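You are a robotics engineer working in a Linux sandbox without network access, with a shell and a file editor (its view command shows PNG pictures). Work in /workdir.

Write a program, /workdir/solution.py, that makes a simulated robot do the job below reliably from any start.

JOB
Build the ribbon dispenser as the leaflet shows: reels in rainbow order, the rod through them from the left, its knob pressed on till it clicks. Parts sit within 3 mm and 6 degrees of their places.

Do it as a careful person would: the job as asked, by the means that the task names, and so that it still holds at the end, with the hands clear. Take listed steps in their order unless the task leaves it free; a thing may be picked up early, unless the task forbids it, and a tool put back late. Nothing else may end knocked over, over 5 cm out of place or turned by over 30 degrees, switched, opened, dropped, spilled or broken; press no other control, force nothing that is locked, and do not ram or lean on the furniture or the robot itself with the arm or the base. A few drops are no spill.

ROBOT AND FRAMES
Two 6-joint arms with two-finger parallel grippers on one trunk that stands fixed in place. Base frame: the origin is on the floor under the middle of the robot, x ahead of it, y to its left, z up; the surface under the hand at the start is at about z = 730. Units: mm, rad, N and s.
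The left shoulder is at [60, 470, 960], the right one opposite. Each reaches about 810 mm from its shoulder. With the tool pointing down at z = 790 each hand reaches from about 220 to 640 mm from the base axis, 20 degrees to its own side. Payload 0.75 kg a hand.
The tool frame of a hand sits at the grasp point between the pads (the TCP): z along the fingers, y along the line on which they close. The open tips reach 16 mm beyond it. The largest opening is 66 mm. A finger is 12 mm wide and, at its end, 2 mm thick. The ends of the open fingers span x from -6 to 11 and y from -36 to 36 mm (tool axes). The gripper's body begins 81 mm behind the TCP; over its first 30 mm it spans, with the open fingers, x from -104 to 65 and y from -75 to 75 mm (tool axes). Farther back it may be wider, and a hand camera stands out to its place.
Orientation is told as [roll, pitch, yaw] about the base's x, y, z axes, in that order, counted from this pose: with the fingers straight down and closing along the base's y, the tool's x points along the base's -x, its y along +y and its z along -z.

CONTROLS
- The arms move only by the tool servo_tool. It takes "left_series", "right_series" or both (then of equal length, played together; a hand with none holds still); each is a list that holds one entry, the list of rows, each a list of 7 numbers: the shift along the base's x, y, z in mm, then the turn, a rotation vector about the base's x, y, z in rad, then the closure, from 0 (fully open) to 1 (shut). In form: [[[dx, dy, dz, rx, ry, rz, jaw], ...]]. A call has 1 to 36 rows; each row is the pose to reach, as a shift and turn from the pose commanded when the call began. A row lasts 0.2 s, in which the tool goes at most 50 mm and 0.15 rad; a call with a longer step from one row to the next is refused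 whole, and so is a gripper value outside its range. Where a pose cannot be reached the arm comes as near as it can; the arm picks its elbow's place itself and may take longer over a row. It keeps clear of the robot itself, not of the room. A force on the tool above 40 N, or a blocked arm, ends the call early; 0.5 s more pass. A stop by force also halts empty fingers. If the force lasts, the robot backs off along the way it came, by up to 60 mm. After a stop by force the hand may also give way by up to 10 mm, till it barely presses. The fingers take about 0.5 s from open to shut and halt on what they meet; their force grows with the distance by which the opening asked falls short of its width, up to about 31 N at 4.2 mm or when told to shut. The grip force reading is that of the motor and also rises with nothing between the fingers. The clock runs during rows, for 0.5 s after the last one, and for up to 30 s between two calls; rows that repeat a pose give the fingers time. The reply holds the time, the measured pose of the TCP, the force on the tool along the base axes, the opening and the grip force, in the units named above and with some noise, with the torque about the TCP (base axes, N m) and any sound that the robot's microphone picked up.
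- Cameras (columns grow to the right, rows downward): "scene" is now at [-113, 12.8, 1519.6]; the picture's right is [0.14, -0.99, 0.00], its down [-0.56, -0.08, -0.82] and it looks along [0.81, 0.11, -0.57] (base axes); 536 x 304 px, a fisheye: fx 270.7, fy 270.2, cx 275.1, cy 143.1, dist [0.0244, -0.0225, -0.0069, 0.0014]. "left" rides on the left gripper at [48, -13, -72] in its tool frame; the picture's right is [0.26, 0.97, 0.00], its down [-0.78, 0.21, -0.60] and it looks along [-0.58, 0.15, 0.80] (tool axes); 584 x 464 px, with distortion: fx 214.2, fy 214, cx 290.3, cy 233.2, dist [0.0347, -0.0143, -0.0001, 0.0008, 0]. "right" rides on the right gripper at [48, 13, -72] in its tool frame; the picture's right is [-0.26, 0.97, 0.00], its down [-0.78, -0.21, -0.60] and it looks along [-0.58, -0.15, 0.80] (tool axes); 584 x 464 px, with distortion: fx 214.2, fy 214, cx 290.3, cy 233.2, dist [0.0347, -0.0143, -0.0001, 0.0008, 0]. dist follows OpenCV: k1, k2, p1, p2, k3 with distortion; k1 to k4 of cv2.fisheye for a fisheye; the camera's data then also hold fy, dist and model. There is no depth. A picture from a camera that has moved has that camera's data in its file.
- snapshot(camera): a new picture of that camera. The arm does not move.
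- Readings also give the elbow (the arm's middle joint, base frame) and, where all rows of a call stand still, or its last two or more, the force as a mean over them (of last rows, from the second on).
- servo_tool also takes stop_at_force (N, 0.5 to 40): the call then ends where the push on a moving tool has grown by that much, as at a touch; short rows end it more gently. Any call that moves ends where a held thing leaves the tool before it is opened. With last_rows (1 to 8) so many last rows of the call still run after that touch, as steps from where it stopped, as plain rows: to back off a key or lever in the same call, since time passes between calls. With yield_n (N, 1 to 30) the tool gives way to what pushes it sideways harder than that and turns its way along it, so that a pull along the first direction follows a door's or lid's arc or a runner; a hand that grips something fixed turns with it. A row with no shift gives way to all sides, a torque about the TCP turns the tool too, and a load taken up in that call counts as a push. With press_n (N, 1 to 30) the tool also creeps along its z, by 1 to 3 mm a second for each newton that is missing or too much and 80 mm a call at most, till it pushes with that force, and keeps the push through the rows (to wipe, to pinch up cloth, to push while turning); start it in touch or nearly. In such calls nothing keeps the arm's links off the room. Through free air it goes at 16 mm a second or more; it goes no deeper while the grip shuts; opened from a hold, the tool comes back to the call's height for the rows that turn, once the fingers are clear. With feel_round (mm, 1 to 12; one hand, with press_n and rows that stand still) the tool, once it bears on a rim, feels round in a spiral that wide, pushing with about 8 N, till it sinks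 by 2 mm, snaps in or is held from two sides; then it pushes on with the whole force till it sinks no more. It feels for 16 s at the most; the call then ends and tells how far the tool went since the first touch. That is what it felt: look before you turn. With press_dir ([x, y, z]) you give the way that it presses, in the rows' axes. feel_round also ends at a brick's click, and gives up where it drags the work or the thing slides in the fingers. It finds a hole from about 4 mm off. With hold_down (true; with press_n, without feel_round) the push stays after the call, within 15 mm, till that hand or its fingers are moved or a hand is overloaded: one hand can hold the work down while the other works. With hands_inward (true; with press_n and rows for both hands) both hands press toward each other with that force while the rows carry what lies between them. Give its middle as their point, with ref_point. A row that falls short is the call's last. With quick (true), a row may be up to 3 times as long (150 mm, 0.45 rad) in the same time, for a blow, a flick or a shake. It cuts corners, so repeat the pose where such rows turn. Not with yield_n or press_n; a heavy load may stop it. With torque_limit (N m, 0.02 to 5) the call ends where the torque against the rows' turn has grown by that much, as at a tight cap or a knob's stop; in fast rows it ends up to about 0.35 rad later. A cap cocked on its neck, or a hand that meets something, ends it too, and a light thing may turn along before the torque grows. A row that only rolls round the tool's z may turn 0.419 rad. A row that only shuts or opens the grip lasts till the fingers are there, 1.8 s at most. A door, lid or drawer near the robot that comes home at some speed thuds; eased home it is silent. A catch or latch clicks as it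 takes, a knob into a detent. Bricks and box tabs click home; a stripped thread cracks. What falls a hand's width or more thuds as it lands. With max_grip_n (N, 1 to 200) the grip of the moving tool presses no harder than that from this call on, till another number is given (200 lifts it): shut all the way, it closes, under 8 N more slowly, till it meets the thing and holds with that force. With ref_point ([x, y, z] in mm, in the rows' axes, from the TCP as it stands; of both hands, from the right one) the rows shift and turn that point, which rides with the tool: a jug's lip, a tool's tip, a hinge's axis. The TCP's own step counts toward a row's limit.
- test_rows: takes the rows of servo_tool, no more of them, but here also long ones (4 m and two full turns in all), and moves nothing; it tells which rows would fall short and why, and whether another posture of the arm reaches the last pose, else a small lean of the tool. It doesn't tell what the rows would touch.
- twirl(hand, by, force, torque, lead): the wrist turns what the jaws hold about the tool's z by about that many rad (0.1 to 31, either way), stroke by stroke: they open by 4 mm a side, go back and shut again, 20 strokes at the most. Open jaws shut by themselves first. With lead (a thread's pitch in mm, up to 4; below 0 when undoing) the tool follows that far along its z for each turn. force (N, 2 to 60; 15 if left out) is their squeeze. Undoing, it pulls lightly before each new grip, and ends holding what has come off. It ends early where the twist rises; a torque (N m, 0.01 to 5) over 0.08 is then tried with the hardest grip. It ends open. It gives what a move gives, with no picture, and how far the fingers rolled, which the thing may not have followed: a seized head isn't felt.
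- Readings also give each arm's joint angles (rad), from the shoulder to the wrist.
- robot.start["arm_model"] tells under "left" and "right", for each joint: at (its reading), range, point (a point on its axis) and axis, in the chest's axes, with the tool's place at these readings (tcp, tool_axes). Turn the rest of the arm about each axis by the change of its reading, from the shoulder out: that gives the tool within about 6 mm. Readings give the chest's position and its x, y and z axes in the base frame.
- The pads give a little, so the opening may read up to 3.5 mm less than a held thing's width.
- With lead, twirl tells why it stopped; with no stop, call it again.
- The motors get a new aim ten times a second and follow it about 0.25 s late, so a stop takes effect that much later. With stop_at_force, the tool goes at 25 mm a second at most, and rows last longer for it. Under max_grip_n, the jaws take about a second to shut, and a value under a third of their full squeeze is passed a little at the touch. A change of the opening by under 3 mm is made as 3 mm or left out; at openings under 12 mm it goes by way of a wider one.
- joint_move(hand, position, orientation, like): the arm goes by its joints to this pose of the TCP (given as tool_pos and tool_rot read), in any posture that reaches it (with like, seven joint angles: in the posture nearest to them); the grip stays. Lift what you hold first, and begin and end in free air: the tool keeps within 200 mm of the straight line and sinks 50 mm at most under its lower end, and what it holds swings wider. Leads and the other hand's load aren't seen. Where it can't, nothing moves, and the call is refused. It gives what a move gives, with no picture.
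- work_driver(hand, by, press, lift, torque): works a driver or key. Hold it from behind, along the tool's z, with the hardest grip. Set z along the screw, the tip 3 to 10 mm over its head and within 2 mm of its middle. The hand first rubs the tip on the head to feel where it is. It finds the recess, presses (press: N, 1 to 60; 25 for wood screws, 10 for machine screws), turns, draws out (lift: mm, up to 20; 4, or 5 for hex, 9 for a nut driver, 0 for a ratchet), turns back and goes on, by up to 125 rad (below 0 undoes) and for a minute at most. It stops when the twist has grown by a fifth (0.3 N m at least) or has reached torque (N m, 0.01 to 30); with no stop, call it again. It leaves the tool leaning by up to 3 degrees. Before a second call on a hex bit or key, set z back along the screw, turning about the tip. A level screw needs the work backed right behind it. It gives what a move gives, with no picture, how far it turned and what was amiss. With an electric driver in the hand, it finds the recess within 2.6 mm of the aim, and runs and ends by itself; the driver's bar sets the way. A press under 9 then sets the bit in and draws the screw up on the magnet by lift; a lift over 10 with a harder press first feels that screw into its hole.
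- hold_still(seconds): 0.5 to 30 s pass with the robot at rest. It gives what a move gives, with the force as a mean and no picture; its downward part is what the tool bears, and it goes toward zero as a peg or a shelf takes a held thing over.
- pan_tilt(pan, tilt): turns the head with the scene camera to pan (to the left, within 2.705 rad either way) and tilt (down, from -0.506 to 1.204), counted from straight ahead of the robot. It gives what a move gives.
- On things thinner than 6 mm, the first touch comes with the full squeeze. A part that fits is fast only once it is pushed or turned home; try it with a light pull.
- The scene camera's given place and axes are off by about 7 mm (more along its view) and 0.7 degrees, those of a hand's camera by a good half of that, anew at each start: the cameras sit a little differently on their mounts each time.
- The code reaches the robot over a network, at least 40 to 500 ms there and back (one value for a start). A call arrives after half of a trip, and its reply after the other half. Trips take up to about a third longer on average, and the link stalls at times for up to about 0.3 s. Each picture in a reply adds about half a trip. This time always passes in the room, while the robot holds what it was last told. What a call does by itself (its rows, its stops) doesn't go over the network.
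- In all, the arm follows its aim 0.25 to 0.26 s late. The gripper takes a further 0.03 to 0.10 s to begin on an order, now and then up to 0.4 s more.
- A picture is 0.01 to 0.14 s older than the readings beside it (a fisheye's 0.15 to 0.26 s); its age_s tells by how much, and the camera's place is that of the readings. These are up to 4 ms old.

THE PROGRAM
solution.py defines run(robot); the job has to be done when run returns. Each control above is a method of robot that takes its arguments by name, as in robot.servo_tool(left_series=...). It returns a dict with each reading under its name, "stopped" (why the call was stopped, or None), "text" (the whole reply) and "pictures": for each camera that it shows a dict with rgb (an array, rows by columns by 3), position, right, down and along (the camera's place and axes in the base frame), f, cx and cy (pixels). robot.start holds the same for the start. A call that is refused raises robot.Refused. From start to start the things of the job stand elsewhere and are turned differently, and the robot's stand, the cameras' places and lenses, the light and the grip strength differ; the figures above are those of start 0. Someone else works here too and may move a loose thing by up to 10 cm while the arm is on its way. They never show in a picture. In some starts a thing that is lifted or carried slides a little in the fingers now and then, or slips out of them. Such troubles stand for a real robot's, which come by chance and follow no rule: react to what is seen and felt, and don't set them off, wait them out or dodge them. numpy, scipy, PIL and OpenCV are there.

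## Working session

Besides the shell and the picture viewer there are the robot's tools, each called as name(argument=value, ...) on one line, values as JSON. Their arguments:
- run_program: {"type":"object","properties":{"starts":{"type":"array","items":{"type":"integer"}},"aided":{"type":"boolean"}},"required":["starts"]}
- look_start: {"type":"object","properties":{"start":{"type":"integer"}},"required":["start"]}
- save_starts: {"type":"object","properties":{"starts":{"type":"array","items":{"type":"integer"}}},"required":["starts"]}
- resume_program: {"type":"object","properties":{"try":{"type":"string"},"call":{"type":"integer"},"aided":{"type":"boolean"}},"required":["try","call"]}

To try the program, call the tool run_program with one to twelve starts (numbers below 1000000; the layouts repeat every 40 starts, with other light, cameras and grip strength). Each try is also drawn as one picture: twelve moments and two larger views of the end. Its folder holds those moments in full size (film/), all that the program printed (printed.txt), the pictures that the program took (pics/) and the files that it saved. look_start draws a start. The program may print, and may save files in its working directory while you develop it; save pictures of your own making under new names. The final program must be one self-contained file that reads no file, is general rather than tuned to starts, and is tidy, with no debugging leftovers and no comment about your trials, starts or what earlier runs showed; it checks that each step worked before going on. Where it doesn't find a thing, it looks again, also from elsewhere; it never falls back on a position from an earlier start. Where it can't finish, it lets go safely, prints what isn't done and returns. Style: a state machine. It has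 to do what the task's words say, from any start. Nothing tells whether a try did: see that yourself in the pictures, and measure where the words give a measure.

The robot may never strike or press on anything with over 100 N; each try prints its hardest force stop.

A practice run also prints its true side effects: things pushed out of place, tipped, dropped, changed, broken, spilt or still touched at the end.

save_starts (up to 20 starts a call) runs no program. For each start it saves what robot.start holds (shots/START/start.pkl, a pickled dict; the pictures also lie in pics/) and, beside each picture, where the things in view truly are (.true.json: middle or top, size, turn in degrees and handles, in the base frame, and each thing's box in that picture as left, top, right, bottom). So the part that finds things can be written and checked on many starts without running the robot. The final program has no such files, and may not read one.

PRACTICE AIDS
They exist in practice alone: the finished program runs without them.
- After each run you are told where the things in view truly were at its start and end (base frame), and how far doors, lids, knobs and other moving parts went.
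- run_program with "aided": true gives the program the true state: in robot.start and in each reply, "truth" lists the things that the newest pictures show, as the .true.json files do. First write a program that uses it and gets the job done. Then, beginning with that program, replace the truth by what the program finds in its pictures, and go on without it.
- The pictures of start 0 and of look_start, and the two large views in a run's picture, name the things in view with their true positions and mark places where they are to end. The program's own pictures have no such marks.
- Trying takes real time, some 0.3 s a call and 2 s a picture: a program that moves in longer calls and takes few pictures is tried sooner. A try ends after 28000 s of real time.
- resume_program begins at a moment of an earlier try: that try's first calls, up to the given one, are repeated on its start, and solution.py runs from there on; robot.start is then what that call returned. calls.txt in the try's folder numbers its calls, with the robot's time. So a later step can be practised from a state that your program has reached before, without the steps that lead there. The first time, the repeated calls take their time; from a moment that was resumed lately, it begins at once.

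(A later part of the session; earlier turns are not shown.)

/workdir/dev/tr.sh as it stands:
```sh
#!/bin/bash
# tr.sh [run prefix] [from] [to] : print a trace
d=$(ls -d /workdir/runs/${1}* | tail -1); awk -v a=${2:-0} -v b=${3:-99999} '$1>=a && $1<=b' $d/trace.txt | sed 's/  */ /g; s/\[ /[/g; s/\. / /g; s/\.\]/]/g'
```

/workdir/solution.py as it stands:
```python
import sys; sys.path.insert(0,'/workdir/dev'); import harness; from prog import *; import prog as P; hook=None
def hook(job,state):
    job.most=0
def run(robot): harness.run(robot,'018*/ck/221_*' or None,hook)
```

resume_program(try="018_start0", call=221)

```text
start 0: the program ran to its end; ended at 553 s after 28 calls; force stops 0; side effects: none; picture: runs/020_start0/film.png
truly, at the start (base frame, mm): end cheek middle [575.0, 260.0, 777.0], turned -90.0 degrees; end cheek middle [575.0, 180.0, 777.0], turned -90.0 degrees; red satin reel middle [575.0, -290.0, 763.0], turned 9.0 degrees; orange satin reel middle [475.0, -350.0, 763.0], turned 10.0 degrees; yellow satin reel middle [475.0, -230.0, 763.0], turned 15.0 degrees; green satin reel middle [575.0, -230.0, 763.0], turned 11.0 degrees; blue satin reel middle [475.0, -290.0, 763.0], turned 12.0 degrees; purple satin reel middle [575.0, -350.0, 763.0], turned 7.0 degrees; reel rod middle [404.0, 217.0, 753.0], turned 0.0 degrees; tie rail middle [396.0, -19.0, 741.0], turned 73.0 degrees; rod knob middle [371.0, -290.0, 747.0], turned 180.0 degrees; ribbon project board middle [470.0, -30.0, 741.0], turned -90.0 degrees; dispenser base middle [500.0, -50.0, 752.0], turned -90.0 degrees; folded yellow t-shirt middle [505.0, -554.0, 761.0], turned -89.0 degrees; folded yellow t-shirt middle [515.0, -550.0, 740.0], turned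 -91.0 degrees
truly, at the end (base frame, mm): end cheek middle [500.0, 25.0, 781.0], turned -90.0 degrees; end cheek middle [500.0, -128.0, 781.0], turned -90.0 degrees; red satin reel middle [500.0, 5.0, 779.0], turned 0.0 degrees; orange satin reel middle [500.0, -18.0, 779.0], turned -180.0 degrees; yellow satin reel middle [500.0, -40.0, 779.0], turned 0.0 degrees; green satin reel middle [500.0, -63.0, 779.0], turned -1.0 degrees; blue satin reel middle [500.0, -85.0, 779.0], turned 0.0 degrees; purple satin reel middle [500.0, -108.0, 779.0], turned 0.0 degrees; reel rod middle [499.0, -48.0, 778.0], turned 0.0 degrees; tie rail middle [396.0, -20.0, 741.0], turned 73.0 degrees; rod knob middle [369.0, -291.0, 747.0], turned 0.0 degrees; folded yellow t-shirt middle [505.0, -554.0, 761.0], turned -89.0 degrees; folded yellow t-shirt middle [515.0, -550.0, 740.0], turned -91.0 degrees
the knob is not between the fingers
not done: the knob
not done: the tie rail
```

```bash
cd /workdir; dev/tr.sh 020 | grep -v -e 'move l' | sed 's/ sd .*//' | cut -c1-170 | head -70
```

```text
221 0 STATE thread_rod rod
223 491 cam 0.33 0.48 [-0.1 0.6 0.1 -0.1 -0.1 0.1] 0.1s
223 491 fit BASE 22 0.57 [0 0 0.1 0.1 -0 0 ]
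223 491 fit ROD 64 0.74 [0.1 -0.1 -0.3 -0 0 -0 ]
223 491 fit ROD 64 0.75 [0.3 -0.1 -0.5 -0 0 -0 ]
224 493 aim short 1.6 beside 2.1 trim [1.4 0 0.4 -0.1 0 -0.1]
225 494 aim short 1.6 beside 1.2 trim [1.2 0 0.8 -0.2 0 -0 ]
226 496 aim short 1.3 beside 0.5 trim [1.6 0 1 -0.2 0 -0.1]
227 498 aim short 0.8 beside 1.6 trim [0.7 0 0.6 -0.1 0 -0 ]
228 500 aim short 1.4 beside 1.0 trim [0.2 0 0.3 -0.2 0 -0.1]
229 502 aim short 0.7 beside 1.0 trim [-0.4 0 0.1 -0.1 0 -0 ]
230 504 aim short 1.3 beside 1.3 trim [0.4 0 0.2 -0.2 0 -0.1]
231 505 aim short 1.3 beside 0.5 trim [0.9 0 0.4 -0.2 0 -0.2]
232 507 aim short 1.5 beside 0.5 trim [0.8 0 0.6 -0.1 0 -0.1]
233 509 aim short 0.9 beside 1.0 trim [0.4 0 0.6 0.1 0 -0.1]
234 511 aim short 0.3 beside 1.3 trim [0.5 0 0.3 0 0 0.1]
235 513 aim short 0.9 beside 0.3 trim [0.4 0 0.3 0 0 0.2]
236 514 aim short 1.6 beside 0.2 trim [0.6 0 0.4 0 0 0.1]
237 516 aim short 1.4 beside 0.8 trim [0.8 0 0.8 0 0 0 ]
238 518 aim short 1.8 beside 1.5 trim [0.3 0 0.7 -0.1 0 -0.1]
238 518 STATE release rod
239 519 press l err [-0.5 -0 -0 0 0.1 -0.1] want [0 0 0] F [-1 0 -1]
240 520 jaw l 38 37.5
241 523 STATE check rod
242 523 cam 0.65 0.53 [-0.2 -0.1 0 -0.2 -0.2 -0 ] 0.1s
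242 523 fit ROD 21 0.50 [0.3 0.3 -0.9 0 0 -0.6]
242 523 colour 0.73
242 523 STATE choose rod
242 523 STATE prepare knob
242 523 plan right 1.2 take [0 3 -9] cam [0 -9 -3] leave [-0 3 -9] cam [-0 -9 -3] [-0.2 -82.9 43.1] tcp [0 -13.4 12.2] 0.3s
242 523 STATE take knob
245 542 move r 34 at [-128.1 -260.8 71 ] err [0.5 0.5 0.8 0.1 -0.2 -0.2] F [1 0 1]
246 542 cam 0.55 0.45 [0.4 -0.1 0.3 0 0.1 -0.1] 0.1s
246 542 fit KNOB 27 0.61 [-2.3 -0.1 0 -0.2 -0 -0.9]
246 542 colour 0.64
247 545 move r 8 at [-131.8 -244.7 22.9] err [-0.7 -0.4 -0.4 0 0.2 -0.1] F [-2 -2 2]
248 545 cam 0.43 0.48 [0.5 0.1 0.1 -0.1 0.1 -0 ] 0.1s
248 545 fit KNOB 26 0.59 [-0.1 -0.1 0 -0.2 0 0.2]
248 545 colour 0.26
248 545 PRINT the knob is not between the fingers
248 545 STATE finish knob
249 553 move r 32 at [-171.4 -359.1 253.8] err [-0.2 0.7 -0.3 0.1 -0.2 -0 ] F [0 1 -2]
249 553 PRINT not done: the knob
249 553 PRINT not done: the tie rail
249 553 END real 74 s
```

```bash
cd /workdir; ls; ls src dev; wc -l src/*; cat dev/mk.sh; cat src/a_geometry.py src/b_model.py
```

```text
dev
pics
runs
shots
solution.py
src
start0
v
dev:
__pycache__
base0.py
crop.py
ed.py
em.py
ex2.py
ex3.py
ex4.py
fing.pkl
fing.py
fr.py
harness.py
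k1.py
k2.py
k3.py
k4.py
k5.py
kin0.py
lib.py
loc0.py
loc5.pkl
loc5b.pkl
mk.sh
mont.py
ov.py
prog.py
refine.py
so.py
so2.py
sweep.py
t1.py
t10.py
t11.py
t12.py
t13.py
t14.py
t2.py
t3.py
t4.py
t5.py
t6.py
t7.py
t8.py
t9.py
tr.sh
u.py

src:
a_geometry.py
b_model.py
c_vision.py
d_search.py
e_arm.py
f_parts.py
g_bench.py
h_job.py
   96 src/a_geometry.py
  181 src/b_model.py
  285 src/c_vision.py
  163 src/d_search.py
  341 src/e_arm.py
  199 src/f_parts.py
  204 src/g_bench.py
  309 src/h_job.py
 1778 total
#!/bin/bash
# mk.sh [checkpoint glob] [hook file] : dev build;   mk.sh final : clean build
cd /workdir; cat src/[a-y]_*.py > dev/prog.py; python3 -m py_compile dev/prog.py || exit 1
if [ "$1" = final ]; then cp dev/prog.py solution.py; exit; fi
{ echo "import sys; sys.path.insert(0,'/workdir/dev'); import harness; from prog import *; import prog as P; hook=None"; [ -n "$2" ] && cat dev/$2; echo "def run(robot): harness.run(robot,'$1' or None,hook)"; } > solution.py
"""Builds the ribbon dispenser with two arms.

All planning is done in the board frame: its origin lies on the mat under the middle of the
dispenser's base, x points away from the robot, y to the left along the rod, z up (mm, rad).
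Each hand's camera is located by fitting a model of the kit to its picture; that corrects the
arm's readings and shows how a part sits in the fingers. A state machine runs the leaflet's steps.
"""
import copy
import itertools

import cv2
import numpy as np
from scipy.ndimage import gaussian_filter1d
from scipy.optimize import linear_sum_assignment
from scipy.spatial import ConvexHull
from scipy.spatial.transform import Rotation

X, Y, Z = np.eye(3)


# ---------------------------------------------------------------- geometry

def unit(v):
    v = np.asarray(v, float)
    return v / (np.linalg.norm(v, axis=-1, keepdims=True) + 1e-12)


def turn(vector):
    """Rotation matrix of a rotation vector."""
    return cv2.Rodrigues(np.asarray(vector, float))[0]


def turn_vector(matrix):
    return Rotation.from_matrix(matrix).as_rotvec()


def nearest_rotation(matrix):
    u, _, vt = np.linalg.svd(matrix)
    return u @ vt


def pose(position=(0, 0, 0), rotation=None):
    result = np.eye(4)
    result[:3, 3] = position
    if rotation is not None:
        result[:3, :3] = rotation
    return result


def inverse(frame):
    return pose(-frame[:3, :3].T @ frame[:3, 3], frame[:3, :3].T)


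def carry(frame, points):
    return np.asarray(points, float) @ frame[:3, :3].T + frame[:3, 3]


def shifted(frame, shift):
    return pose(frame[:3, 3] + shift, frame[:3, :3])


def nudged(frame, change):
    """The frame moved by a shift and a turn about its own origin, both in the outer axes."""
    return pose(frame[:3, 3] + change[:3], turn(change[3:]) @ frame[:3, :3])


def difference(goal, frame):
    """The change that nudges a frame onto the goal."""
    return np.r_[goal[:3, 3] - frame[:3, 3], turn_vector(goal[:3, :3] @ frame[:3, :3].T)]


def between(first, last, share):
    return nudged(first, share * difference(last, first))


def turned_about(frame, point, vector):
    return pose(point, turn(vector)) @ pose(-np.asarray(point, float)) @ frame


def skew(v):
    return np.array([[0, -v[2], v[1]], [v[2], 0, -v[0]], [-v[1], v[0], 0]])


def both(rotation):
    """The 6 x 6 matrix that turns a shift and a turn together."""
    return np.kron(np.eye(2), rotation)


def spread(shift, angle, rotation=np.eye(3)):
    """Covariance of a pose from deviations in mm and degrees along the given axes."""
    sigma = np.r_[np.broadcast_to(shift, 3), np.radians(np.broadcast_to(angle, 3))]
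    return both(rotation) @ np.diag(sigma ** 2) @ both(rotation).T


def degrees_between(a, b):
    return np.degrees(np.arccos(np.clip(np.dot(unit(a), unit(b)), -1, 1)))


# ---------------------------------------------------------------- the kit, as convex pieces

COLOURS = {
    "mat": (112, 112, 116), "walnut": (135, 92, 72), "maple": (215, 178, 125), "brass": (185, 140, 55),
    "label": (235, 210, 160), "white": (225, 218, 210), "hollow": (45, 32, 26), "bore": (120, 114, 108),
    "red": (200, 45, 50), "orange": (230, 120, 40), "yellow": (225, 190, 55), "green": (65, 150, 70),
    "blue": (55, 105, 190), "purple": (130, 65, 165), "black": (25, 24, 24),
}
RAINBOW = ("red", "orange", "yellow", "green", "blue", "purple")
TABLE_HEIGHT = 730.0
MAT = (-190, 130, -340, 380)
GRID_PITCH = 20
BASE_TOP = 16.0
CHEEK_Y = 76.5
TAB_DEPTH = 12.0
CHEEK_TOP = 74.0
PEG_TIP = 83.0
BORE_HEIGHT = 39.4
ROD_HEIGHT = BASE_TOP - TAB_DEPTH + BORE_HEIGHT
SHAFT_LENGTH = 176.0
REEL_REST = 43.5
POCKET_PITCH = 22.5


class Piece:
    """A convex solid of one colour: its bounding planes and sample points along its edges."""

    def __init__(self, points, colour, step=2.0, traced=True):
        self.colour = colour
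        hull = ConvexHull(np.asarray(points, float))
        corners, faces = hull.points, hull.equations
        self.corners = corners[hull.vertices]
        self.planes = faces[np.unique(np.round(faces, 4) + 0.0, axis=0, return_index=True)[1]]
        self.middle = (corners.min(0) + corners.max(0)) / 2
        self.radius = np.linalg.norm(corners - self.middle, axis=1).max()
        samples = [np.empty((0, 12))]
        for i, k in np.ndindex(hull.neighbors.shape if traced else (0, 0)):
            j = hull.neighbors[i, k]
            if j < i or faces[i, :3] @ faces[j, :3] > 0.9999:
                continue
            a, b = corners[np.delete(hull.simplices[i], k)]
            length = np.linalg.norm(b - a)
            if length > 0.5:
                count = max(1, round(length / step))
                spots = a + (np.arange(count)[:, None] + 0.5) / count * (b - a)
                rest = np.r_[(b - a) / length, faces[i, :3], faces[j, :3]]
                samples.append(np.c_[spots, np.tile(rest, (count, 1))])
        self.edges = np.vstack(samples)


def block(x, y, z, colour, **options):
    return Piece(list(itertools.product(x, y, z)), colour, **options)


def prism(outline, axis, ends, colour, **options):
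    return Piece([np.insert(np.array(p, float), axis, e) for p in outline for e in ends], colour, **options)


def lathe(profile, axis, colour, centre=(0, 0), sides=24):
    """A solid of revolution from (place along the axis, radius) pairs."""
    angles = np.arange(sides) * 2 * np.pi / sides
    ring = np.c_[np.cos(angles), np.sin(angles)] * (1 + 3.3 / sides ** 2)
    return Piece([np.insert(centre + r * p, axis, e) for e, r in profile for p in ring], colour)


def arc(u, v, radius, quarter):
    angles = (quarter + np.linspace(0, 1, 5)) * np.pi / 2
    return list(np.c_[u + radius * np.cos(angles), v + radius * np.sin(angles)])


def rounded(half_u, half_v, radius):
    u, v = half_u - radius, half_v - radius
    return arc(u, v, radius, 0) + arc(-u, v, radius, 1) + arc(-u, -v, radius, 2) + arc(u, -v, radius, 3)


def disc(half_length, radius, axis, colour, centre=(0, 0), sides=20):
    return lathe([(-half_length, radius), (half_length, radius)], axis, colour, centre, sides)


class Shape:
    """A rigid set of pieces."""

    def __init__(self, pieces):
        self.pieces = pieces
        self.edges = np.vstack([p.edges for p in pieces])
        self.middles = np.array([p.middle for p in pieces])
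        self.radii = np.array([p.radius for p in pieces])
        self.corners = np.vstack([p.corners for p in pieces])
        self.lows = np.array([p.corners.min(0) for p in pieces])
        self.highs = np.array([p.corners.max(0) for p in pieces])
        self.colours = np.array([COLOURS[p.colour] for p in pieces], float)


REEL_STANDS = [(x, y) for x in (-25, 75) for y in (-180, -240, -300)]
CHEEK_STANDS = [(75, 230), (75, 310)]
ROD_STAND = (-96, 346, 17)
KNOB_STAND = (-128.6, -230.8, 11)
SIGNS = (-1, 1)


def board_shape():
    pieces = [block(MAT[:2], MAT[2:], (-6, 0), "mat", step=5)]
    for a, b in itertools.product(SIGNS, SIGNS):
        pieces.append(block((a * 24.5, a * 50.5), (b * 95.5, b * 103.5), (0, 7.8), "maple"))
        pieces.append(block((a * 42.5, a * 50.5), (b * 77.5, b * 95.5), (0, 7.8), "maple"))
        for x, y in CHEEK_STANDS:
            pieces.append(block((x + a * 14, x + a * 24), (y + b * 5.6, y + b * 11.6), (0, 10), "maple"))
    for a in SIGNS:
        for y in (200, 300):
            x = ROD_STAND[0]
            pieces.append(block((x + a * 6, x + a * 12.3), (y - 5, y + 5), (0, 17), "maple"))
        x, y = KNOB_STAND[0], KNOB_STAND[1] - 9.5
        pieces.append(block((x + a * 8.5, x + a * 12.5), (y - 12, y + 12), (0, 2.8), "maple"))
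        for x, y in REEL_STANDS:
            wedge = [(x + a * u, z) for u, z in ((9, 0), (25.5, 0), (25.5, 13), (21.5, 13))]
            pieces.append(prism(wedge, 1, (y - 13, y + 13), "maple"))
            pieces.append(block((x - 11, x + 11), (y + a * 10.2, y + a * 13), (0, 12), "maple"))
    return Shape(pieces)


def base_shape():
    pieces = [prism(rounded(42, 95, 7), 2, (0, BASE_TOP), "walnut"),
              block((-39, -30), (-30, 30), (BASE_TOP, 16.7), "label")]
    for a in SIGNS:
        pieces.append(block((-18.4, 18.4), (a * 71.1, a * 81.9), (15.9, BASE_TOP + 0.02), "hollow"))
        wedge = [(a * x, z) for x, z in ((12, 16), (25.4, 16), (25.4, 29), (21.3, 29), (12, 18))]
        pieces.append(prism(wedge, 1, (-69, 69), "walnut"))
    for y in (np.arange(7) - 3) * POCKET_PITCH:
        fin = [(y - 1.5, 16), (y + 1.5, 16), (y - 1.5, 30), (y + 1.5, 30), (y - 0.3, 32), (y + 0.3, 32)]
        pieces.append(prism(fin, 0, (-17, 17), "walnut", traced=False))
    return Shape(pieces)


def cheek_shape():
    """Origin in the middle of the tab's end."""
    top = CHEEK_TOP - 6
    outline = [(-27, TAB_DEPTH), (27, TAB_DEPTH)] + arc(21, top, 6, 0) + arc(-21, top, 6, 1)
    return Shape([prism(outline, 1, (-5, 5), "maple"),
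                  block((-18, 18), (-5, 5), (0, TAB_DEPTH), "maple"),
                  lathe([(CHEEK_TOP, 3), (PEG_TIP - 1.2, 3), (PEG_TIP, 2)], 2, "brass", sides=16),
                  disc(5.02, 5.6, 1, "hollow", (0, BORE_HEIGHT), 16)])


def reel_shape(colour):
    flanges = [lathe([(a * 7.5, 25), (a * 9, 25)], 1, "white", sides=48) for a in SIGNS]
    return Shape(flanges + [disc(7.5, 23.8, 1, colour, sides=36), disc(9.02, 22, 1, colour, sides=36),
                            disc(9.04, 13, 1, "white"), disc(9.06, 8.3, 1, "bore")])


def rod_shape():
    """Origin under the head; the shaft runs along -y."""
    shaft = [(0, 5), (1.5 - SHAFT_LENGTH, 5), (-SHAFT_LENGTH, 3.8)]
    return Shape([lathe(shaft, 1, "maple"), lathe([(0, 8), (2, 11), (13, 11), (18, 7)], 1, "walnut")])


def knob_shape():
    """Origin in the mouth of its hole, which faces +y."""
    return Shape([lathe([(0, 8), (-3, 11), (-14, 11), (-19, 7)], 1, "white"),
                  lathe([(0.02, 5.2), (-1, 5.2)], 1, "bore", sides=16)])


def rail_shape():
    holes = [disc(5.02, 3.4, 2, "hollow", (0, a * CHEEK_Y), 16) for a in SIGNS]
    return Shape([prism(rounded(11, 88, 5), 2, (-5, 5), "walnut")] + holes)


def finger_shape(side):
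    """One finger in the tool's axes, with its tip's inner face at y = 0."""
    sections = [(16.3, -5.2, 5.2, 0, 2), (-38, -21.5, 17, 5, 18), (-52, -25.5, 22, 6, 25), (-60, -22, 20, 6.5, 25)]
    blade = [(x, side * y, z) for z, *r in sections for x in r[:2] for y in r[2:]]
    return Shape([Piece(blade, "black", traced=False),
                  block((-20, 18), (side * 6.5, side * 25), (-82, -60), "black", traced=False)])


BOARD, BASE, CHEEK, ROD, KNOB, RAIL = (board_shape(), base_shape(), cheek_shape(), rod_shape(),
                                       knob_shape(), rail_shape())
FIXTURES = Shape(BOARD.pieces[1:])
REELS = {colour: reel_shape(colour) for colour in RAINBOW}
FINGERS = {side: finger_shape(side) for side in SIGNS}
```

```bash
cd /workdir; cat src/c_vision.py src/d_search.py
```

```text
# ---------------------------------------------------------------- seeing

def cast(eye, rays, bodies):
    """First hit of unit rays on (shape, pose) bodies: its distance, body, colour and normal."""
    reach = np.full(len(rays), np.inf)
    which = np.full(len(rays), -1)
    colour = np.zeros((len(rays), 3))
    normal = np.zeros((len(rays), 3))
    for number, (shape, frame) in enumerate(bodies):
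        origin, local = carry(inverse(frame), eye), rays @ frame[:3, :3]
        offsets = shape.middles - origin
        along = offsets @ local.T
        beyond = ((offsets ** 2).sum(1) - shape.radii ** 2)[:, None]
        close = (beyond < 0) | ((along > 0) & (along ** 2 > beyond))
        for i in np.flatnonzero(close.any(1)):
            planes, chosen = shape.pieces[i].planes, np.flatnonzero(close[i])
            slope = local[chosen] @ planes[:, :3].T + 1e-12
            cross = -(planes[:, :3] @ origin + planes[:, 3]) / slope
            entries = np.where(slope < 0, cross, -np.inf)
            face, entry = entries.argmax(1), entries.max(1)
            hit = (entry < np.where(slope > 0, cross, np.inf).min(1)) & (entry > 0) & (entry < reach[chosen])
            chosen = chosen[hit]
            reach[chosen], which[chosen], colour[chosen] = entry[hit], number, shape.colours[i]
            normal[chosen] = planes[face[hit], :3] @ frame[:3, :3].T
    return reach, which, colour, normal


def tint(rgb):
    """Hue and saturation as a vector that does not depend on brightness."""
    logs = np.log(np.maximum(rgb, 0) + 8.0)
    return logs - logs.mean(-1, keepdims=True)


class View:
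    """A picture with its lens. Image points are those of an ideal pinhole camera, counted from its axis."""

    def __init__(self, picture):
        self.rgb = np.asarray(picture["rgb"], np.float32)
        self.f = picture["f"]
        self.scale = np.array([picture["f"], picture["fy"]])
        self.centre = np.array([picture["cx"], picture["cy"]])
        self.dist = np.asarray(picture["dist"], float)
        self.fisheye = picture["model"] == "fisheye"
        axes = nearest_rotation(np.c_[picture["right"], picture["down"], picture["along"]])
        self.given = pose(picture["position"], axes)
        self.pose = self.covariance = self.located = self.neutral = self.light = None
        self.arm = self.angles = self.tool = None

    def pixels(self, points):
        flat, k = points / self.f, self.dist
        x, y = flat[..., 0], flat[..., 1]
        r2 = x * x + y * y
        if self.fisheye:
            r = np.sqrt(r2) + 1e-9
            t = np.arctan(r)
            bent = flat * (t * (1 + k[0] * t ** 2 + k[1] * t ** 4 + k[2] * t ** 6 + k[3] * t ** 8) / r)[..., None]
        else:
            capped = np.minimum(r2, 3.6)
            gain = 1 + k[0] * capped + k[1] * capped ** 2 + k[4] * capped ** 3
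            bent = np.stack([x * gain + 2 * k[2] * x * y + k[3] * (r2 + 2 * x * x),
                             y * gain + k[2] * (r2 + 2 * y * y) + 2 * k[3] * x * y], -1)
        return bent * self.scale + self.centre

    def project(self, points):
        """Image points and depths of points in the board frame."""
        local = (points - self.pose[:3, 3]) @ self.pose[:3, :3]
        return self.f * local[..., :2] / np.maximum(local[..., 2:], 1e-3), local[..., 2]

    def rays(self, points):
        return unit(np.c_[points, np.full(len(points), self.f)]) @ self.pose[:3, :3].T

    def shows(self, points, depth, margin=5):
        pixels = self.pixels(np.clip(points, -2000, 2000))
        inside = (pixels > margin) & (pixels < np.array(self.rgb.shape[1::-1]) - 1 - margin)
        return inside.all(-1) & (depth > 8)

    def sample(self, points):
        pixels = self.pixels(points).astype(np.float32)
        grid = pixels.reshape(len(points), -1, 2)
        found = cv2.remap(self.rgb, grid, None, cv2.INTER_LINEAR, borderMode=cv2.BORDER_REPLICATE)
        return found.reshape(*pixels.shape[:-1], 3)

    def across(self, points, tangents):
        """Image points, image normals and depths of samples on edges."""
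        spots, depth = self.project(points)
        way = unit(self.project(points + 0.05 * tangents)[0] - spots)
        return spots, np.c_[-way[:, 1], way[:, 0]], depth

    def profiles(self, spots, normals, reach, length):
        """Colours along each normal in half pixels, averaged along the edge."""
        offsets = np.arange(-reach, reach + 0.1, 0.5)
        ways = np.c_[normals[:, 1], -normals[:, 0]]
        along = np.linspace(-length, length, 2 * round(length) + 1)
        points = (spots[:, None, None] + offsets[:, None, None] * normals[:, None, None]
                  + along[:, None] * ways[:, None, None])
        return offsets, self.sample(points).mean(2)

    def pull(self, points, normals):
        """How far each image point moves along its normal per mm that its point moves."""
        spots, depth = self.project(points)
        local = np.c_[self.f * normals, -(spots * normals).sum(1)] / np.maximum(depth, 1)[:, None]
        return local @ self.pose[:3, :3].T


def peaks(offsets, response, floor):
    """Local maxima of each row: their places to a fraction of a pixel, and their heights."""
    a, b, c = response[:, :-2], response[:, 1:-1], response[:, 2:]
    found = (b > a) & (b >= c) & (b > floor)
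    places = offsets[1:-1] + 0.25 * (a - c) / np.minimum(a - 2 * b + c, -1e-9) * found
    return places, b * found


class Traces:
    """Samples on the model's lines in one view, each with the lines in the picture that it may match."""

    def __init__(self, points, spots, normals, places, merits, trust=0.0):
        order = np.argsort(-merits * np.exp(-(places / max(np.abs(places).max(initial=1), 1)) ** 2), axis=1)[:, :4]
        self.points, self.normals, self.trust = points, normals, trust
        self.places = np.take_along_axis(places, order, 1) + (spots * normals).sum(1)[:, None]
        self.merits = np.take_along_axis(merits, order, 1)

    def match(self, view, points, width):
        """Each sample's way to its best line in pixels, and the weight of that match."""
        gaps = self.places - (view.project(points)[0] * self.normals).sum(1)[:, None]
        weights = self.merits / (1 + (gaps / width) ** 2) ** 2
        best = weights.argmax(1)[:, None]
        return np.take_along_axis(gaps, best, 1)[:, 0], np.take_along_axis(weights, best, 1)[:, 0]


def no_traces():
    return Traces(np.empty((0, 3)), np.empty((0, 2)), np.empty((0, 2)), np.empty((0, 4)), np.empty((0, 4)))


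def thinned(spots, normals, cell):
    """Indices of one sample per image cell and direction."""
    heading = np.round(np.arctan2(normals[:, 1], normals[:, 0]) * 4 / np.pi) % 4
    keys = np.c_[np.floor(spots / cell), heading] @ [8192, 4, 1]
    return np.unique(keys, return_index=True)[1]


def edge_traces(view, traced, bodies, reach, cell=3.0):
    """Traces of the visible edges of the bodies with the given indices."""
    eye, rows = view.pose[:3, 3], []
    for number in traced:
        shape, frame = bodies[number]
        edges = shape.edges
        sight = unit(carry(inverse(frame), eye) - edges[:, :3])
        first, second = (sight * edges[:, 6:9]).sum(1), (sight * edges[:, 9:]).sum(1)
        sharp = (edges[:, 6:9] * edges[:, 9:]).sum(1) < 0.87
        keep = ((first * second < 0) | (sharp & (first > 0))) & (np.abs((sight * edges[:, 3:6]).sum(1)) < 0.96)
        rows.append(np.c_[carry(frame, edges[keep, :3]), edges[keep, 3:6] @ frame[:3, :3].T])
    rows = np.vstack(rows)
    spots, normals, depth = view.across(rows[:, :3], rows[:, 3:])
    keep = view.shows(spots, depth)
    points, spots, normals = rows[keep, :3], spots[keep], normals[keep]
    distance = np.linalg.norm(points - eye, axis=1)
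    keep = cast(eye, view.rays(spots), bodies)[0] > distance - 1.5
    keep = np.flatnonzero(keep)[thinned(spots[keep], normals[keep], cell)]
    if len(keep) == 0:
        return no_traces()
    points, spots, normals, distance = points[keep], spots[keep], normals[keep], distance[keep]

    steps = np.array([-3.2, -1.0, 1.0, 3.2])
    beside = (spots[:, None] + steps[:, None] * normals[:, None]).reshape(-1, 2)
    far, _, colour, facing = (a.reshape(len(spots), 4, -1) for a in cast(eye, view.rays(beside), bodies))
    finger = (colour == COLOURS["black"]).all(2) & (far[..., 0] < distance[:, None] + 3)
    unknown = np.isinf(far[:, 1:3, 0]).any(1)
    shade = colour * (0.75 + 0.25 * facing[..., 2:])
    hue = np.where(unknown[:, None], 0, tint(colour[:, 2]) - tint(colour[:, 1]))
    light = np.where(unknown, 0, np.log((shade[:, 2].sum(1) + 1) / (shade[:, 1].sum(1) + 1)))
    distinct = (colour[:, 1] != colour[:, 2]).any(1)
    crease = (facing[:, 1] * facing[:, 2]).sum(1) < 0.6
    crowded = (colour[:, 0] != colour[:, 1]).any(1) | (colour[:, 2] != colour[:, 3]).any(1)
    trust = np.where(distinct, 1.0, 0.4 * crease) * np.where(crowded, 0.35, 1.0) * ~finger.any(1)
    keep = trust > 0
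    if not keep.any():
        return no_traces()
    points, spots, normals, hue, light, trust = (a[keep] for a in (points, spots, normals, hue, light, trust))

    offsets, colours = view.profiles(spots, normals, reach + 3, 1.5)
    slope = 2 * gaussian_filter1d(colours, 1.6, axis=1, order=1, mode="nearest")
    relative = (slope / (colours + 8))[:, 1:-1]
    places, heights = peaks(offsets, np.linalg.norm(slope, axis=2), 1.5)
    strength = np.linalg.norm(relative, axis=2)
    merits = (heights > 0) * (np.abs(places) <= reach) * strength ** 2 / (strength ** 2 + 0.07 ** 2)
    hue_size = np.linalg.norm(hue, axis=1)[:, None]
    hue_seen = (relative * unit(hue)[:, None]).sum(2) / (hue_size * 0.06 + 1e-9)
    merits *= np.where(hue_size > 0.2, np.clip(hue_seen, 0.05, 1), 1)
    merits *= np.where((np.abs(light) > 0.55)[:, None] & (relative.sum(2) * light[:, None] < 0), 0.25, 1)
    return Traces(points, spots, normals, places, merits * trust[:, None], trust.sum())


def grid_samples():
    xs, ys = (np.arange(low + GRID_PITCH, high - 1, GRID_PITCH) for low, high in (MAT[:2], MAT[2:]))
    parts = (0.28 * GRID_PITCH, 0.5 * GRID_PITCH, 0.72 * GRID_PITCH)
    along_y = [(x, y + d, 0, *Y) for x in xs for y in ys[:-1] for d in parts]
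    return np.array(along_y + [(x + d, y, 0, *X) for x in xs[:-1] for y in ys for d in parts])


GRID = grid_samples()


def grid_traces(view, bodies, reach):
    """Traces of the thin lines on the mat."""
    points, tangents = GRID[:, :3], GRID[:, 3:]
    spots, normals, depth = view.across(points, tangents)
    pitch = np.abs((view.pull(points, normals) * np.cross(tangents, Z)).sum(1)) * GRID_PITCH
    keep = np.flatnonzero(view.shows(spots, depth, 8) & (pitch > 9))
    keep = keep[thinned(spots[keep], normals[keep], 6)]
    beside = (spots[keep, None] + np.array([-4, 4])[:, None] * normals[keep, None]).reshape(-1, 2)
    colour = cast(view.pose[:3, 3], view.rays(beside), bodies)[2].reshape(-1, 2, 3)
    keep = keep[(colour == COLOURS["mat"]).all((1, 2))]
    if len(keep) == 0:
        return no_traces()
    offsets, colours = view.profiles(spots[keep], normals[keep], reach + 5, 3.5)
    grey = np.log(colours.mean(2) + 8)
    places, heights = peaks(offsets, -4 * gaussian_filter1d(grey, 2.6, axis=1, order=2, mode="nearest"), 0.002)
    smooth = gaussian_filter1d(grey, 1.5, axis=1, mode="nearest")
    even = np.abs(np.roll(smooth, 7, 1) - np.roll(smooth, -7, 1))[:, 1:-1] < 0.1
    within = np.abs(places) <= np.minimum(reach, pitch[keep, None] / 2)
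    merits = even * within * heights ** 2 / (heights ** 2 + 0.008 ** 2)
    return Traces(points[keep], spots[keep], normals[keep], places, merits)


def solve(frame, prior, covariance, terms, reach, rounds=4):
    """Robust least squares for one pose; terms(frame, width) gives the rows, gaps and weights of the matches."""
    stiffness = np.linalg.inv(covariance)
    for width in np.geomspace(max(0.45 * reach, 0.7), max(0.2 * reach, 0.7), rounds):
        rows, gaps, weights = terms(frame, width)
        weights = weights / (1.3 * width) ** 2
        information = rows.T @ (rows * weights[:, None]) + stiffness
        change = np.linalg.solve(information, rows.T @ (gaps * weights) + stiffness @ difference(prior, frame))
        frame = nudged(frame, change)
    return frame, np.linalg.inv(information)


def fit_camera(view, bodies, fixed, prior, covariance, reaches, start=None):
    """Sets the view's pose from the mat's lines and the fixed bodies.

    Returns the score of the matches, and the shares of the edges and of the mat's lines that match."""
    view.pose = prior if start is None else start
    for reach in reaches:
        sets = [edge_traces(view, fixed, bodies, reach, 3.0 if reach < 5 else 6.0)]
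        if reach < 10:
            sets.append(grid_traces(view, bodies, reach))

        def terms(frame, width):
            view.pose = frame
            parts = []
            for traces in sets:
                pull = -view.pull(traces.points, traces.normals)
                rows = np.c_[pull, np.cross(traces.points - frame[:3, 3], pull)]
                parts.append((rows, *traces.match(view, traces.points, width)))
            return [np.concatenate(column) for column in zip(*parts)]

        view.pose, view.covariance = solve(view.pose, prior, covariance, terms, reach)
    matched = [traces.match(view, traces.points, 1.0)[1].sum() for traces in sets]
    return sum(matched), matched[0] / (sets[0].trust + 5), matched[1] / (len(sets[1].points) + 20)


def fit_body(shape, sights, prior, covariance, reaches, start=None):
    """Pose of a shape from (view, other bodies, carrier pose) sights, in the frame of its carrier.

    Returns the pose, its covariance, and the score and share of matches."""
    frame = prior if start is None else start
    for reach in reaches:
        sets = []
        for view, bodies, carrier in sights:
            traces = edge_traces(view, [0], [(shape, carrier @ frame)] + bodies, reach, 2.0)
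            sets.append((view, carrier, traces, carry(inverse(carrier @ frame), traces.points)))

        def terms(frame, width):
            parts = []
            for view, carrier, traces, local in sets:
                points = carry(carrier @ frame, local)
                pull = view.pull(points, traces.normals) @ carrier[:3, :3]
                rows = np.c_[pull, np.cross(local @ frame[:3, :3].T, pull)]
                parts.append((rows, *traces.match(view, points, width)))
            return [np.concatenate(column) for column in zip(*parts)]

        frame, result = solve(frame, prior, covariance, terms, reach)
    score = terms(frame, 1.0)[2].sum()
    return frame, result, score, score / (sum(traces.trust for _, _, traces, _ in sets) + 3)


# ---------------------------------------------------------------- searching

GOOD_SHARE = 0.33
GOOD_COLOUR = 0.45


def softened(view, sigma):
    """A copy of the view with a blurred picture."""
    result = copy.copy(view)
    result.rgb = cv2.GaussianBlur(view.rgb, (0, 0), sigma)
    return result


def correlation(a, b, valid):
    count = valid.sum(-1, keepdims=True) + 1e-9
    a, b = ((v - (v * valid).sum(-1, keepdims=True) / count) * valid for v in (a, b))
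    return (a * b).sum(-1) / np.sqrt((a * a).sum(-1) * (b * b).sum(-1) + 1e-9)


def match_board(view, camera, bodies, shifts, yaws, grain):
    """Slides the kit's pattern of colour and light over the picture; gives the best camera pose and its match."""
    eye = camera[:3, 3]
    ground = np.array(list(itertools.product(np.arange(MAT[0] - 30, MAT[1] + 31, grain),
                                             np.arange(MAT[2] - 30, MAT[3] + 31, grain), [-6.0])))
    rays = unit(ground - eye)
    distance, which, colour, _ = cast(eye, rays, bodies)
    points = np.where(which[:, None] < 0, ground, eye + rays * np.nan_to_num(distance, posinf=0)[:, None])
    mat, table = (colour == COLOURS["mat"]).all(1), which < 0
    chroma = np.minimum(np.linalg.norm(tint(colour), axis=1), 0.8) * ~table
    soft = softened(view, 0.4 * grain * view.f / np.linalg.norm(eye))
    results = []
    for yaw, group in itertools.product(yaws, np.array_split(shifts, len(shifts) // 200 + 1)):
        soft.pose = turned_about(camera, eye, yaw * Z)
        spots, depth = soft.project(points - group[:, None])
        seen = soft.sample(spots)
        valid = soft.shows(spots, depth) & (seen.max(2) > 45)
        hues, ground_seen = tint(seen), (valid & mat)[..., None]
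        hues -= (hues * ground_seen).sum(1, keepdims=True) / (ground_seen.sum(1, keepdims=True) + 1e-9)
        scores = (0.75 * correlation(np.minimum(np.linalg.norm(hues, axis=2), 0.6), chroma, valid & ~table)
                  + 0.25 * correlation(np.log(seen.mean(2) + 8), table, valid & (mat | table)))
        scores *= np.minimum(valid.mean(1) / 0.4, 1)
        results.append((scores.max(), shifted(soft.pose, group[scores.argmax()])))
    return max(results, key=lambda result: result[0])[::-1]


def lattice(half_x, half_y, step):
    return np.array(list(itertools.product(np.arange(-half_x, half_x + 0.1, step),
                                           np.arange(-half_y, half_y + 0.1, step), [0.0])))


def find_board(view, bodies):
    """The board's rough pose in the robot's frame from a head picture, and how well it matches."""
    camera = shifted(view.given, -np.array([450, 0, TABLE_HEIGHT + 6]))
    camera, _ = match_board(view, camera, bodies, lattice(180, 288, 18), [0], 16)
    camera, match = match_board(view, camera, bodies, lattice(18, 18, 6), np.radians([-8, -4, 0, 4, 8]), 10)
    return view.given @ inverse(camera), match


def image_doubt(view, camera, covariance):
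    """How many pixels the kit may lie from where it is expected."""
    shift, angle = np.sqrt(np.trace(covariance[:3, :3])), np.sqrt(np.trace(covariance[3:, 3:]))
    return view.f * (shift / max(camera[2, 3], 80) + angle)


def track(view, bodies, prior, covariance):
    """Fits the view's pose from a close prior; tells whether it fits."""
    _, edges, lines = fit_camera(view, bodies, [0, 1], prior, 3 * covariance + spread(0.8, 0.25), (6, 3, 2))
    change = difference(view.pose, prior)
    surprise = change @ np.linalg.solve(covariance + 6 * view.covariance + spread(1.0, 0.3), change)
    return max(edges, lines) > 0.8 * GOOD_SHARE and surprise < 40


def locate(view, bodies, prior, covariance):
    """Searches for the view's pose round a wide prior; tells whether it is found."""
    centre = prior
    if image_doubt(view, prior, covariance) > 15:
        centre = match_board(view, prior, bodies, lattice(48, 48, 8), np.radians([-6, -3, 0, 3, 6]), 12)[0]
        centre = match_board(view, centre, bodies, lattice(6, 6, 3), np.radians([-1.5, 0, 1.5]), 7)[0]
    draws, best = np.random.default_rng(0), (0, 0, prior, covariance)
    for attempt in range(14):
        change = draws.normal(size=6) * [3, 3, 3, 0.025, 0.025, 0.02] * (attempt > 0)
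        change[:3] -= np.cross(change[3:], -centre[2, 3] * Z)
        score, share, _ = fit_camera(view, bodies, [0, 1], prior, 3 * covariance + spread(2, 0.8), (16, 11, 7, 4, 2),
                                     nudged(centre, change))
        again = np.abs(difference(view.pose, best[2])[:3]).max() < 1
        best = max(best, (score, share, view.pose, view.covariance), key=lambda result: result[0])
        if again and best[1] > GOOD_SHARE:
            break
    _, share, view.pose, view.covariance = best
    return share > GOOD_SHARE


def balance(view, bodies):
    """Notes the mat's tint and light in a located view; colours are judged against them."""
    spots, depth = view.project(GRID[::3, :3] + [6, 6, 0])
    spots = spots[view.shows(spots, depth)]
    mat = (cast(view.pose[:3, 3], view.rays(spots), bodies)[2] == COLOURS["mat"]).all(1)
    seen = view.sample(spots[mat]) if mat.sum() > 10 else np.full((1, 3), 100.0)
    view.neutral, view.light = np.median(tint(seen), 0), np.median(seen.mean(1))


def resembles(view, seen, colours):
    """Which of the seen colours may be those of the model."""
    hues, wanted = tint(seen) - view.neutral, tint(np.asarray(colours, float))
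    size, light = np.linalg.norm(wanted, axis=-1), seen.mean(1) / view.light
    coloured = ((hues * unit(wanted)).sum(1) > 0.35 * size) & ((unit(hues) * unit(wanted)).sum(1) > 0.88) & (light > 0.25)
    return np.where(size > 0.15, coloured, (light > 1.3) & (np.linalg.norm(hues, axis=1) < 0.25))


def face_colours(view, shape, frame, bodies):
    """The seen and the modelled colours on the visible faces of a shape."""
    spots, depth = view.project(carry(frame, shape.corners))
    low, high = np.clip(spots.min(0), -450, 450), np.clip(spots.max(0), -450, 450)
    spots = np.array(list(itertools.product(*np.linspace(low, high, 36).T)))
    spots = spots[view.shows(spots, np.full(len(spots), depth.max()))]
    _, which, colours, _ = cast(view.pose[:3, 3], view.rays(spots), [(shape, frame)] + bodies)
    keep = (which == 0) & (colours.max(1, initial=0) > 125)
    return (view.sample(spots[keep]) if keep.any() else np.empty((0, 3))), colours[keep]


def evidence_map(view, bodies, colour, height, step):
    """A plan of the table at a height: +1 where an unknown thing has the colour, -1 where it has not, 0 if hidden."""
    xs, ys = np.arange(MAT[0] - 25, MAT[1] + 90, step), np.arange(MAT[2] - 50, MAT[3] + 40, step)
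    points = np.stack([*np.meshgrid(xs, ys, indexing="ij"), np.full((len(xs), len(ys)), height)], -1)
    spots, depth = view.project(points)
    valid = view.shows(spots, depth) & (depth < 420)
    _, which, expected, _ = cast(view.pose[:3, 3], view.rays(spots[valid]), bodies)
    bare = (expected == COLOURS["mat"]).all(1) | ((which < 0) & (colour != "white"))
    alike = resembles(view, softened(view, 0.7).sample(spots)[valid], COLOURS[colour])
    evidence = np.zeros(valid.shape, np.float32)
    evidence[valid] = bare * np.where(alike, 1.0, -1.0)
    return evidence, points[0, 0]


def sightings(view, bodies, shape, colour, rests, step=2.5):
    """Likely poses of a thing lying somewhere in view, best first, each with the share of its outline that is filled."""
    eye, results = view.pose[:3, 3], []
    height = 8.0
    evidence, corner = evidence_map(view, bodies, colour, height, step)
    blobs = cv2.morphologyEx((evidence > 0).astype(np.uint8), cv2.MORPH_OPEN, np.ones((3, 3), np.uint8))
    _, _, stats, centres = cv2.connectedComponentsWithStats(blobs)
    evidence = cv2.copyMakeBorder(evidence, 100, 100, 100, 100, cv2.BORDER_CONSTANT)
    for blob in np.argsort(-stats[1:, cv2.CC_STAT_AREA])[:3] + 1:
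        row, column = np.round(centres[blob, ::-1]).astype(int)
        spot = corner + step * np.array([row, column, 0])
        window = evidence[row + 20:row + 181, column + 20:column + 181]
        for rest, yaw in itertools.product(rests, np.radians(np.arange(0, 360, 7.5))):
            frame = pose(rotation=turn(yaw * Z)) @ rest
            middle = carry(frame, shape.corners).mean(0)
            frame = shifted(frame, (eye + (spot - eye) * (eye[2] - middle[2]) / (eye[2] - height) - middle) * [1, 1, 0])
            stencil = np.zeros((121, 121), np.uint8)
            for piece in shape.pieces:
                rays = carry(frame, piece.corners) - eye
                flat = (eye + rays * (height - eye[2]) / rays[:, 2:] - spot)[:, 1::-1] / step + 60
                cv2.fillConvexPoly(stencil, cv2.convexHull(np.round(8 * flat).astype(np.int32)), 1, shift=3)
            rim = cv2.dilate(stencil, np.ones((7, 7), np.uint8)) - stencil
            scores = (cv2.matchTemplate(window, stencil.astype(np.float32), cv2.TM_CCORR)
                      - cv2.matchTemplate(np.maximum(window, 0), rim.astype(np.float32), cv2.TM_CCORR))
            _, score, _, (x, y) = cv2.minMaxLoc(scores)
            results.append((score, score / stencil.sum(), shifted(frame, step * np.array([y - 20, x - 20, 0]))))
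    return [result[1:] for result in sorted(results, key=lambda result: -result[0])]
```

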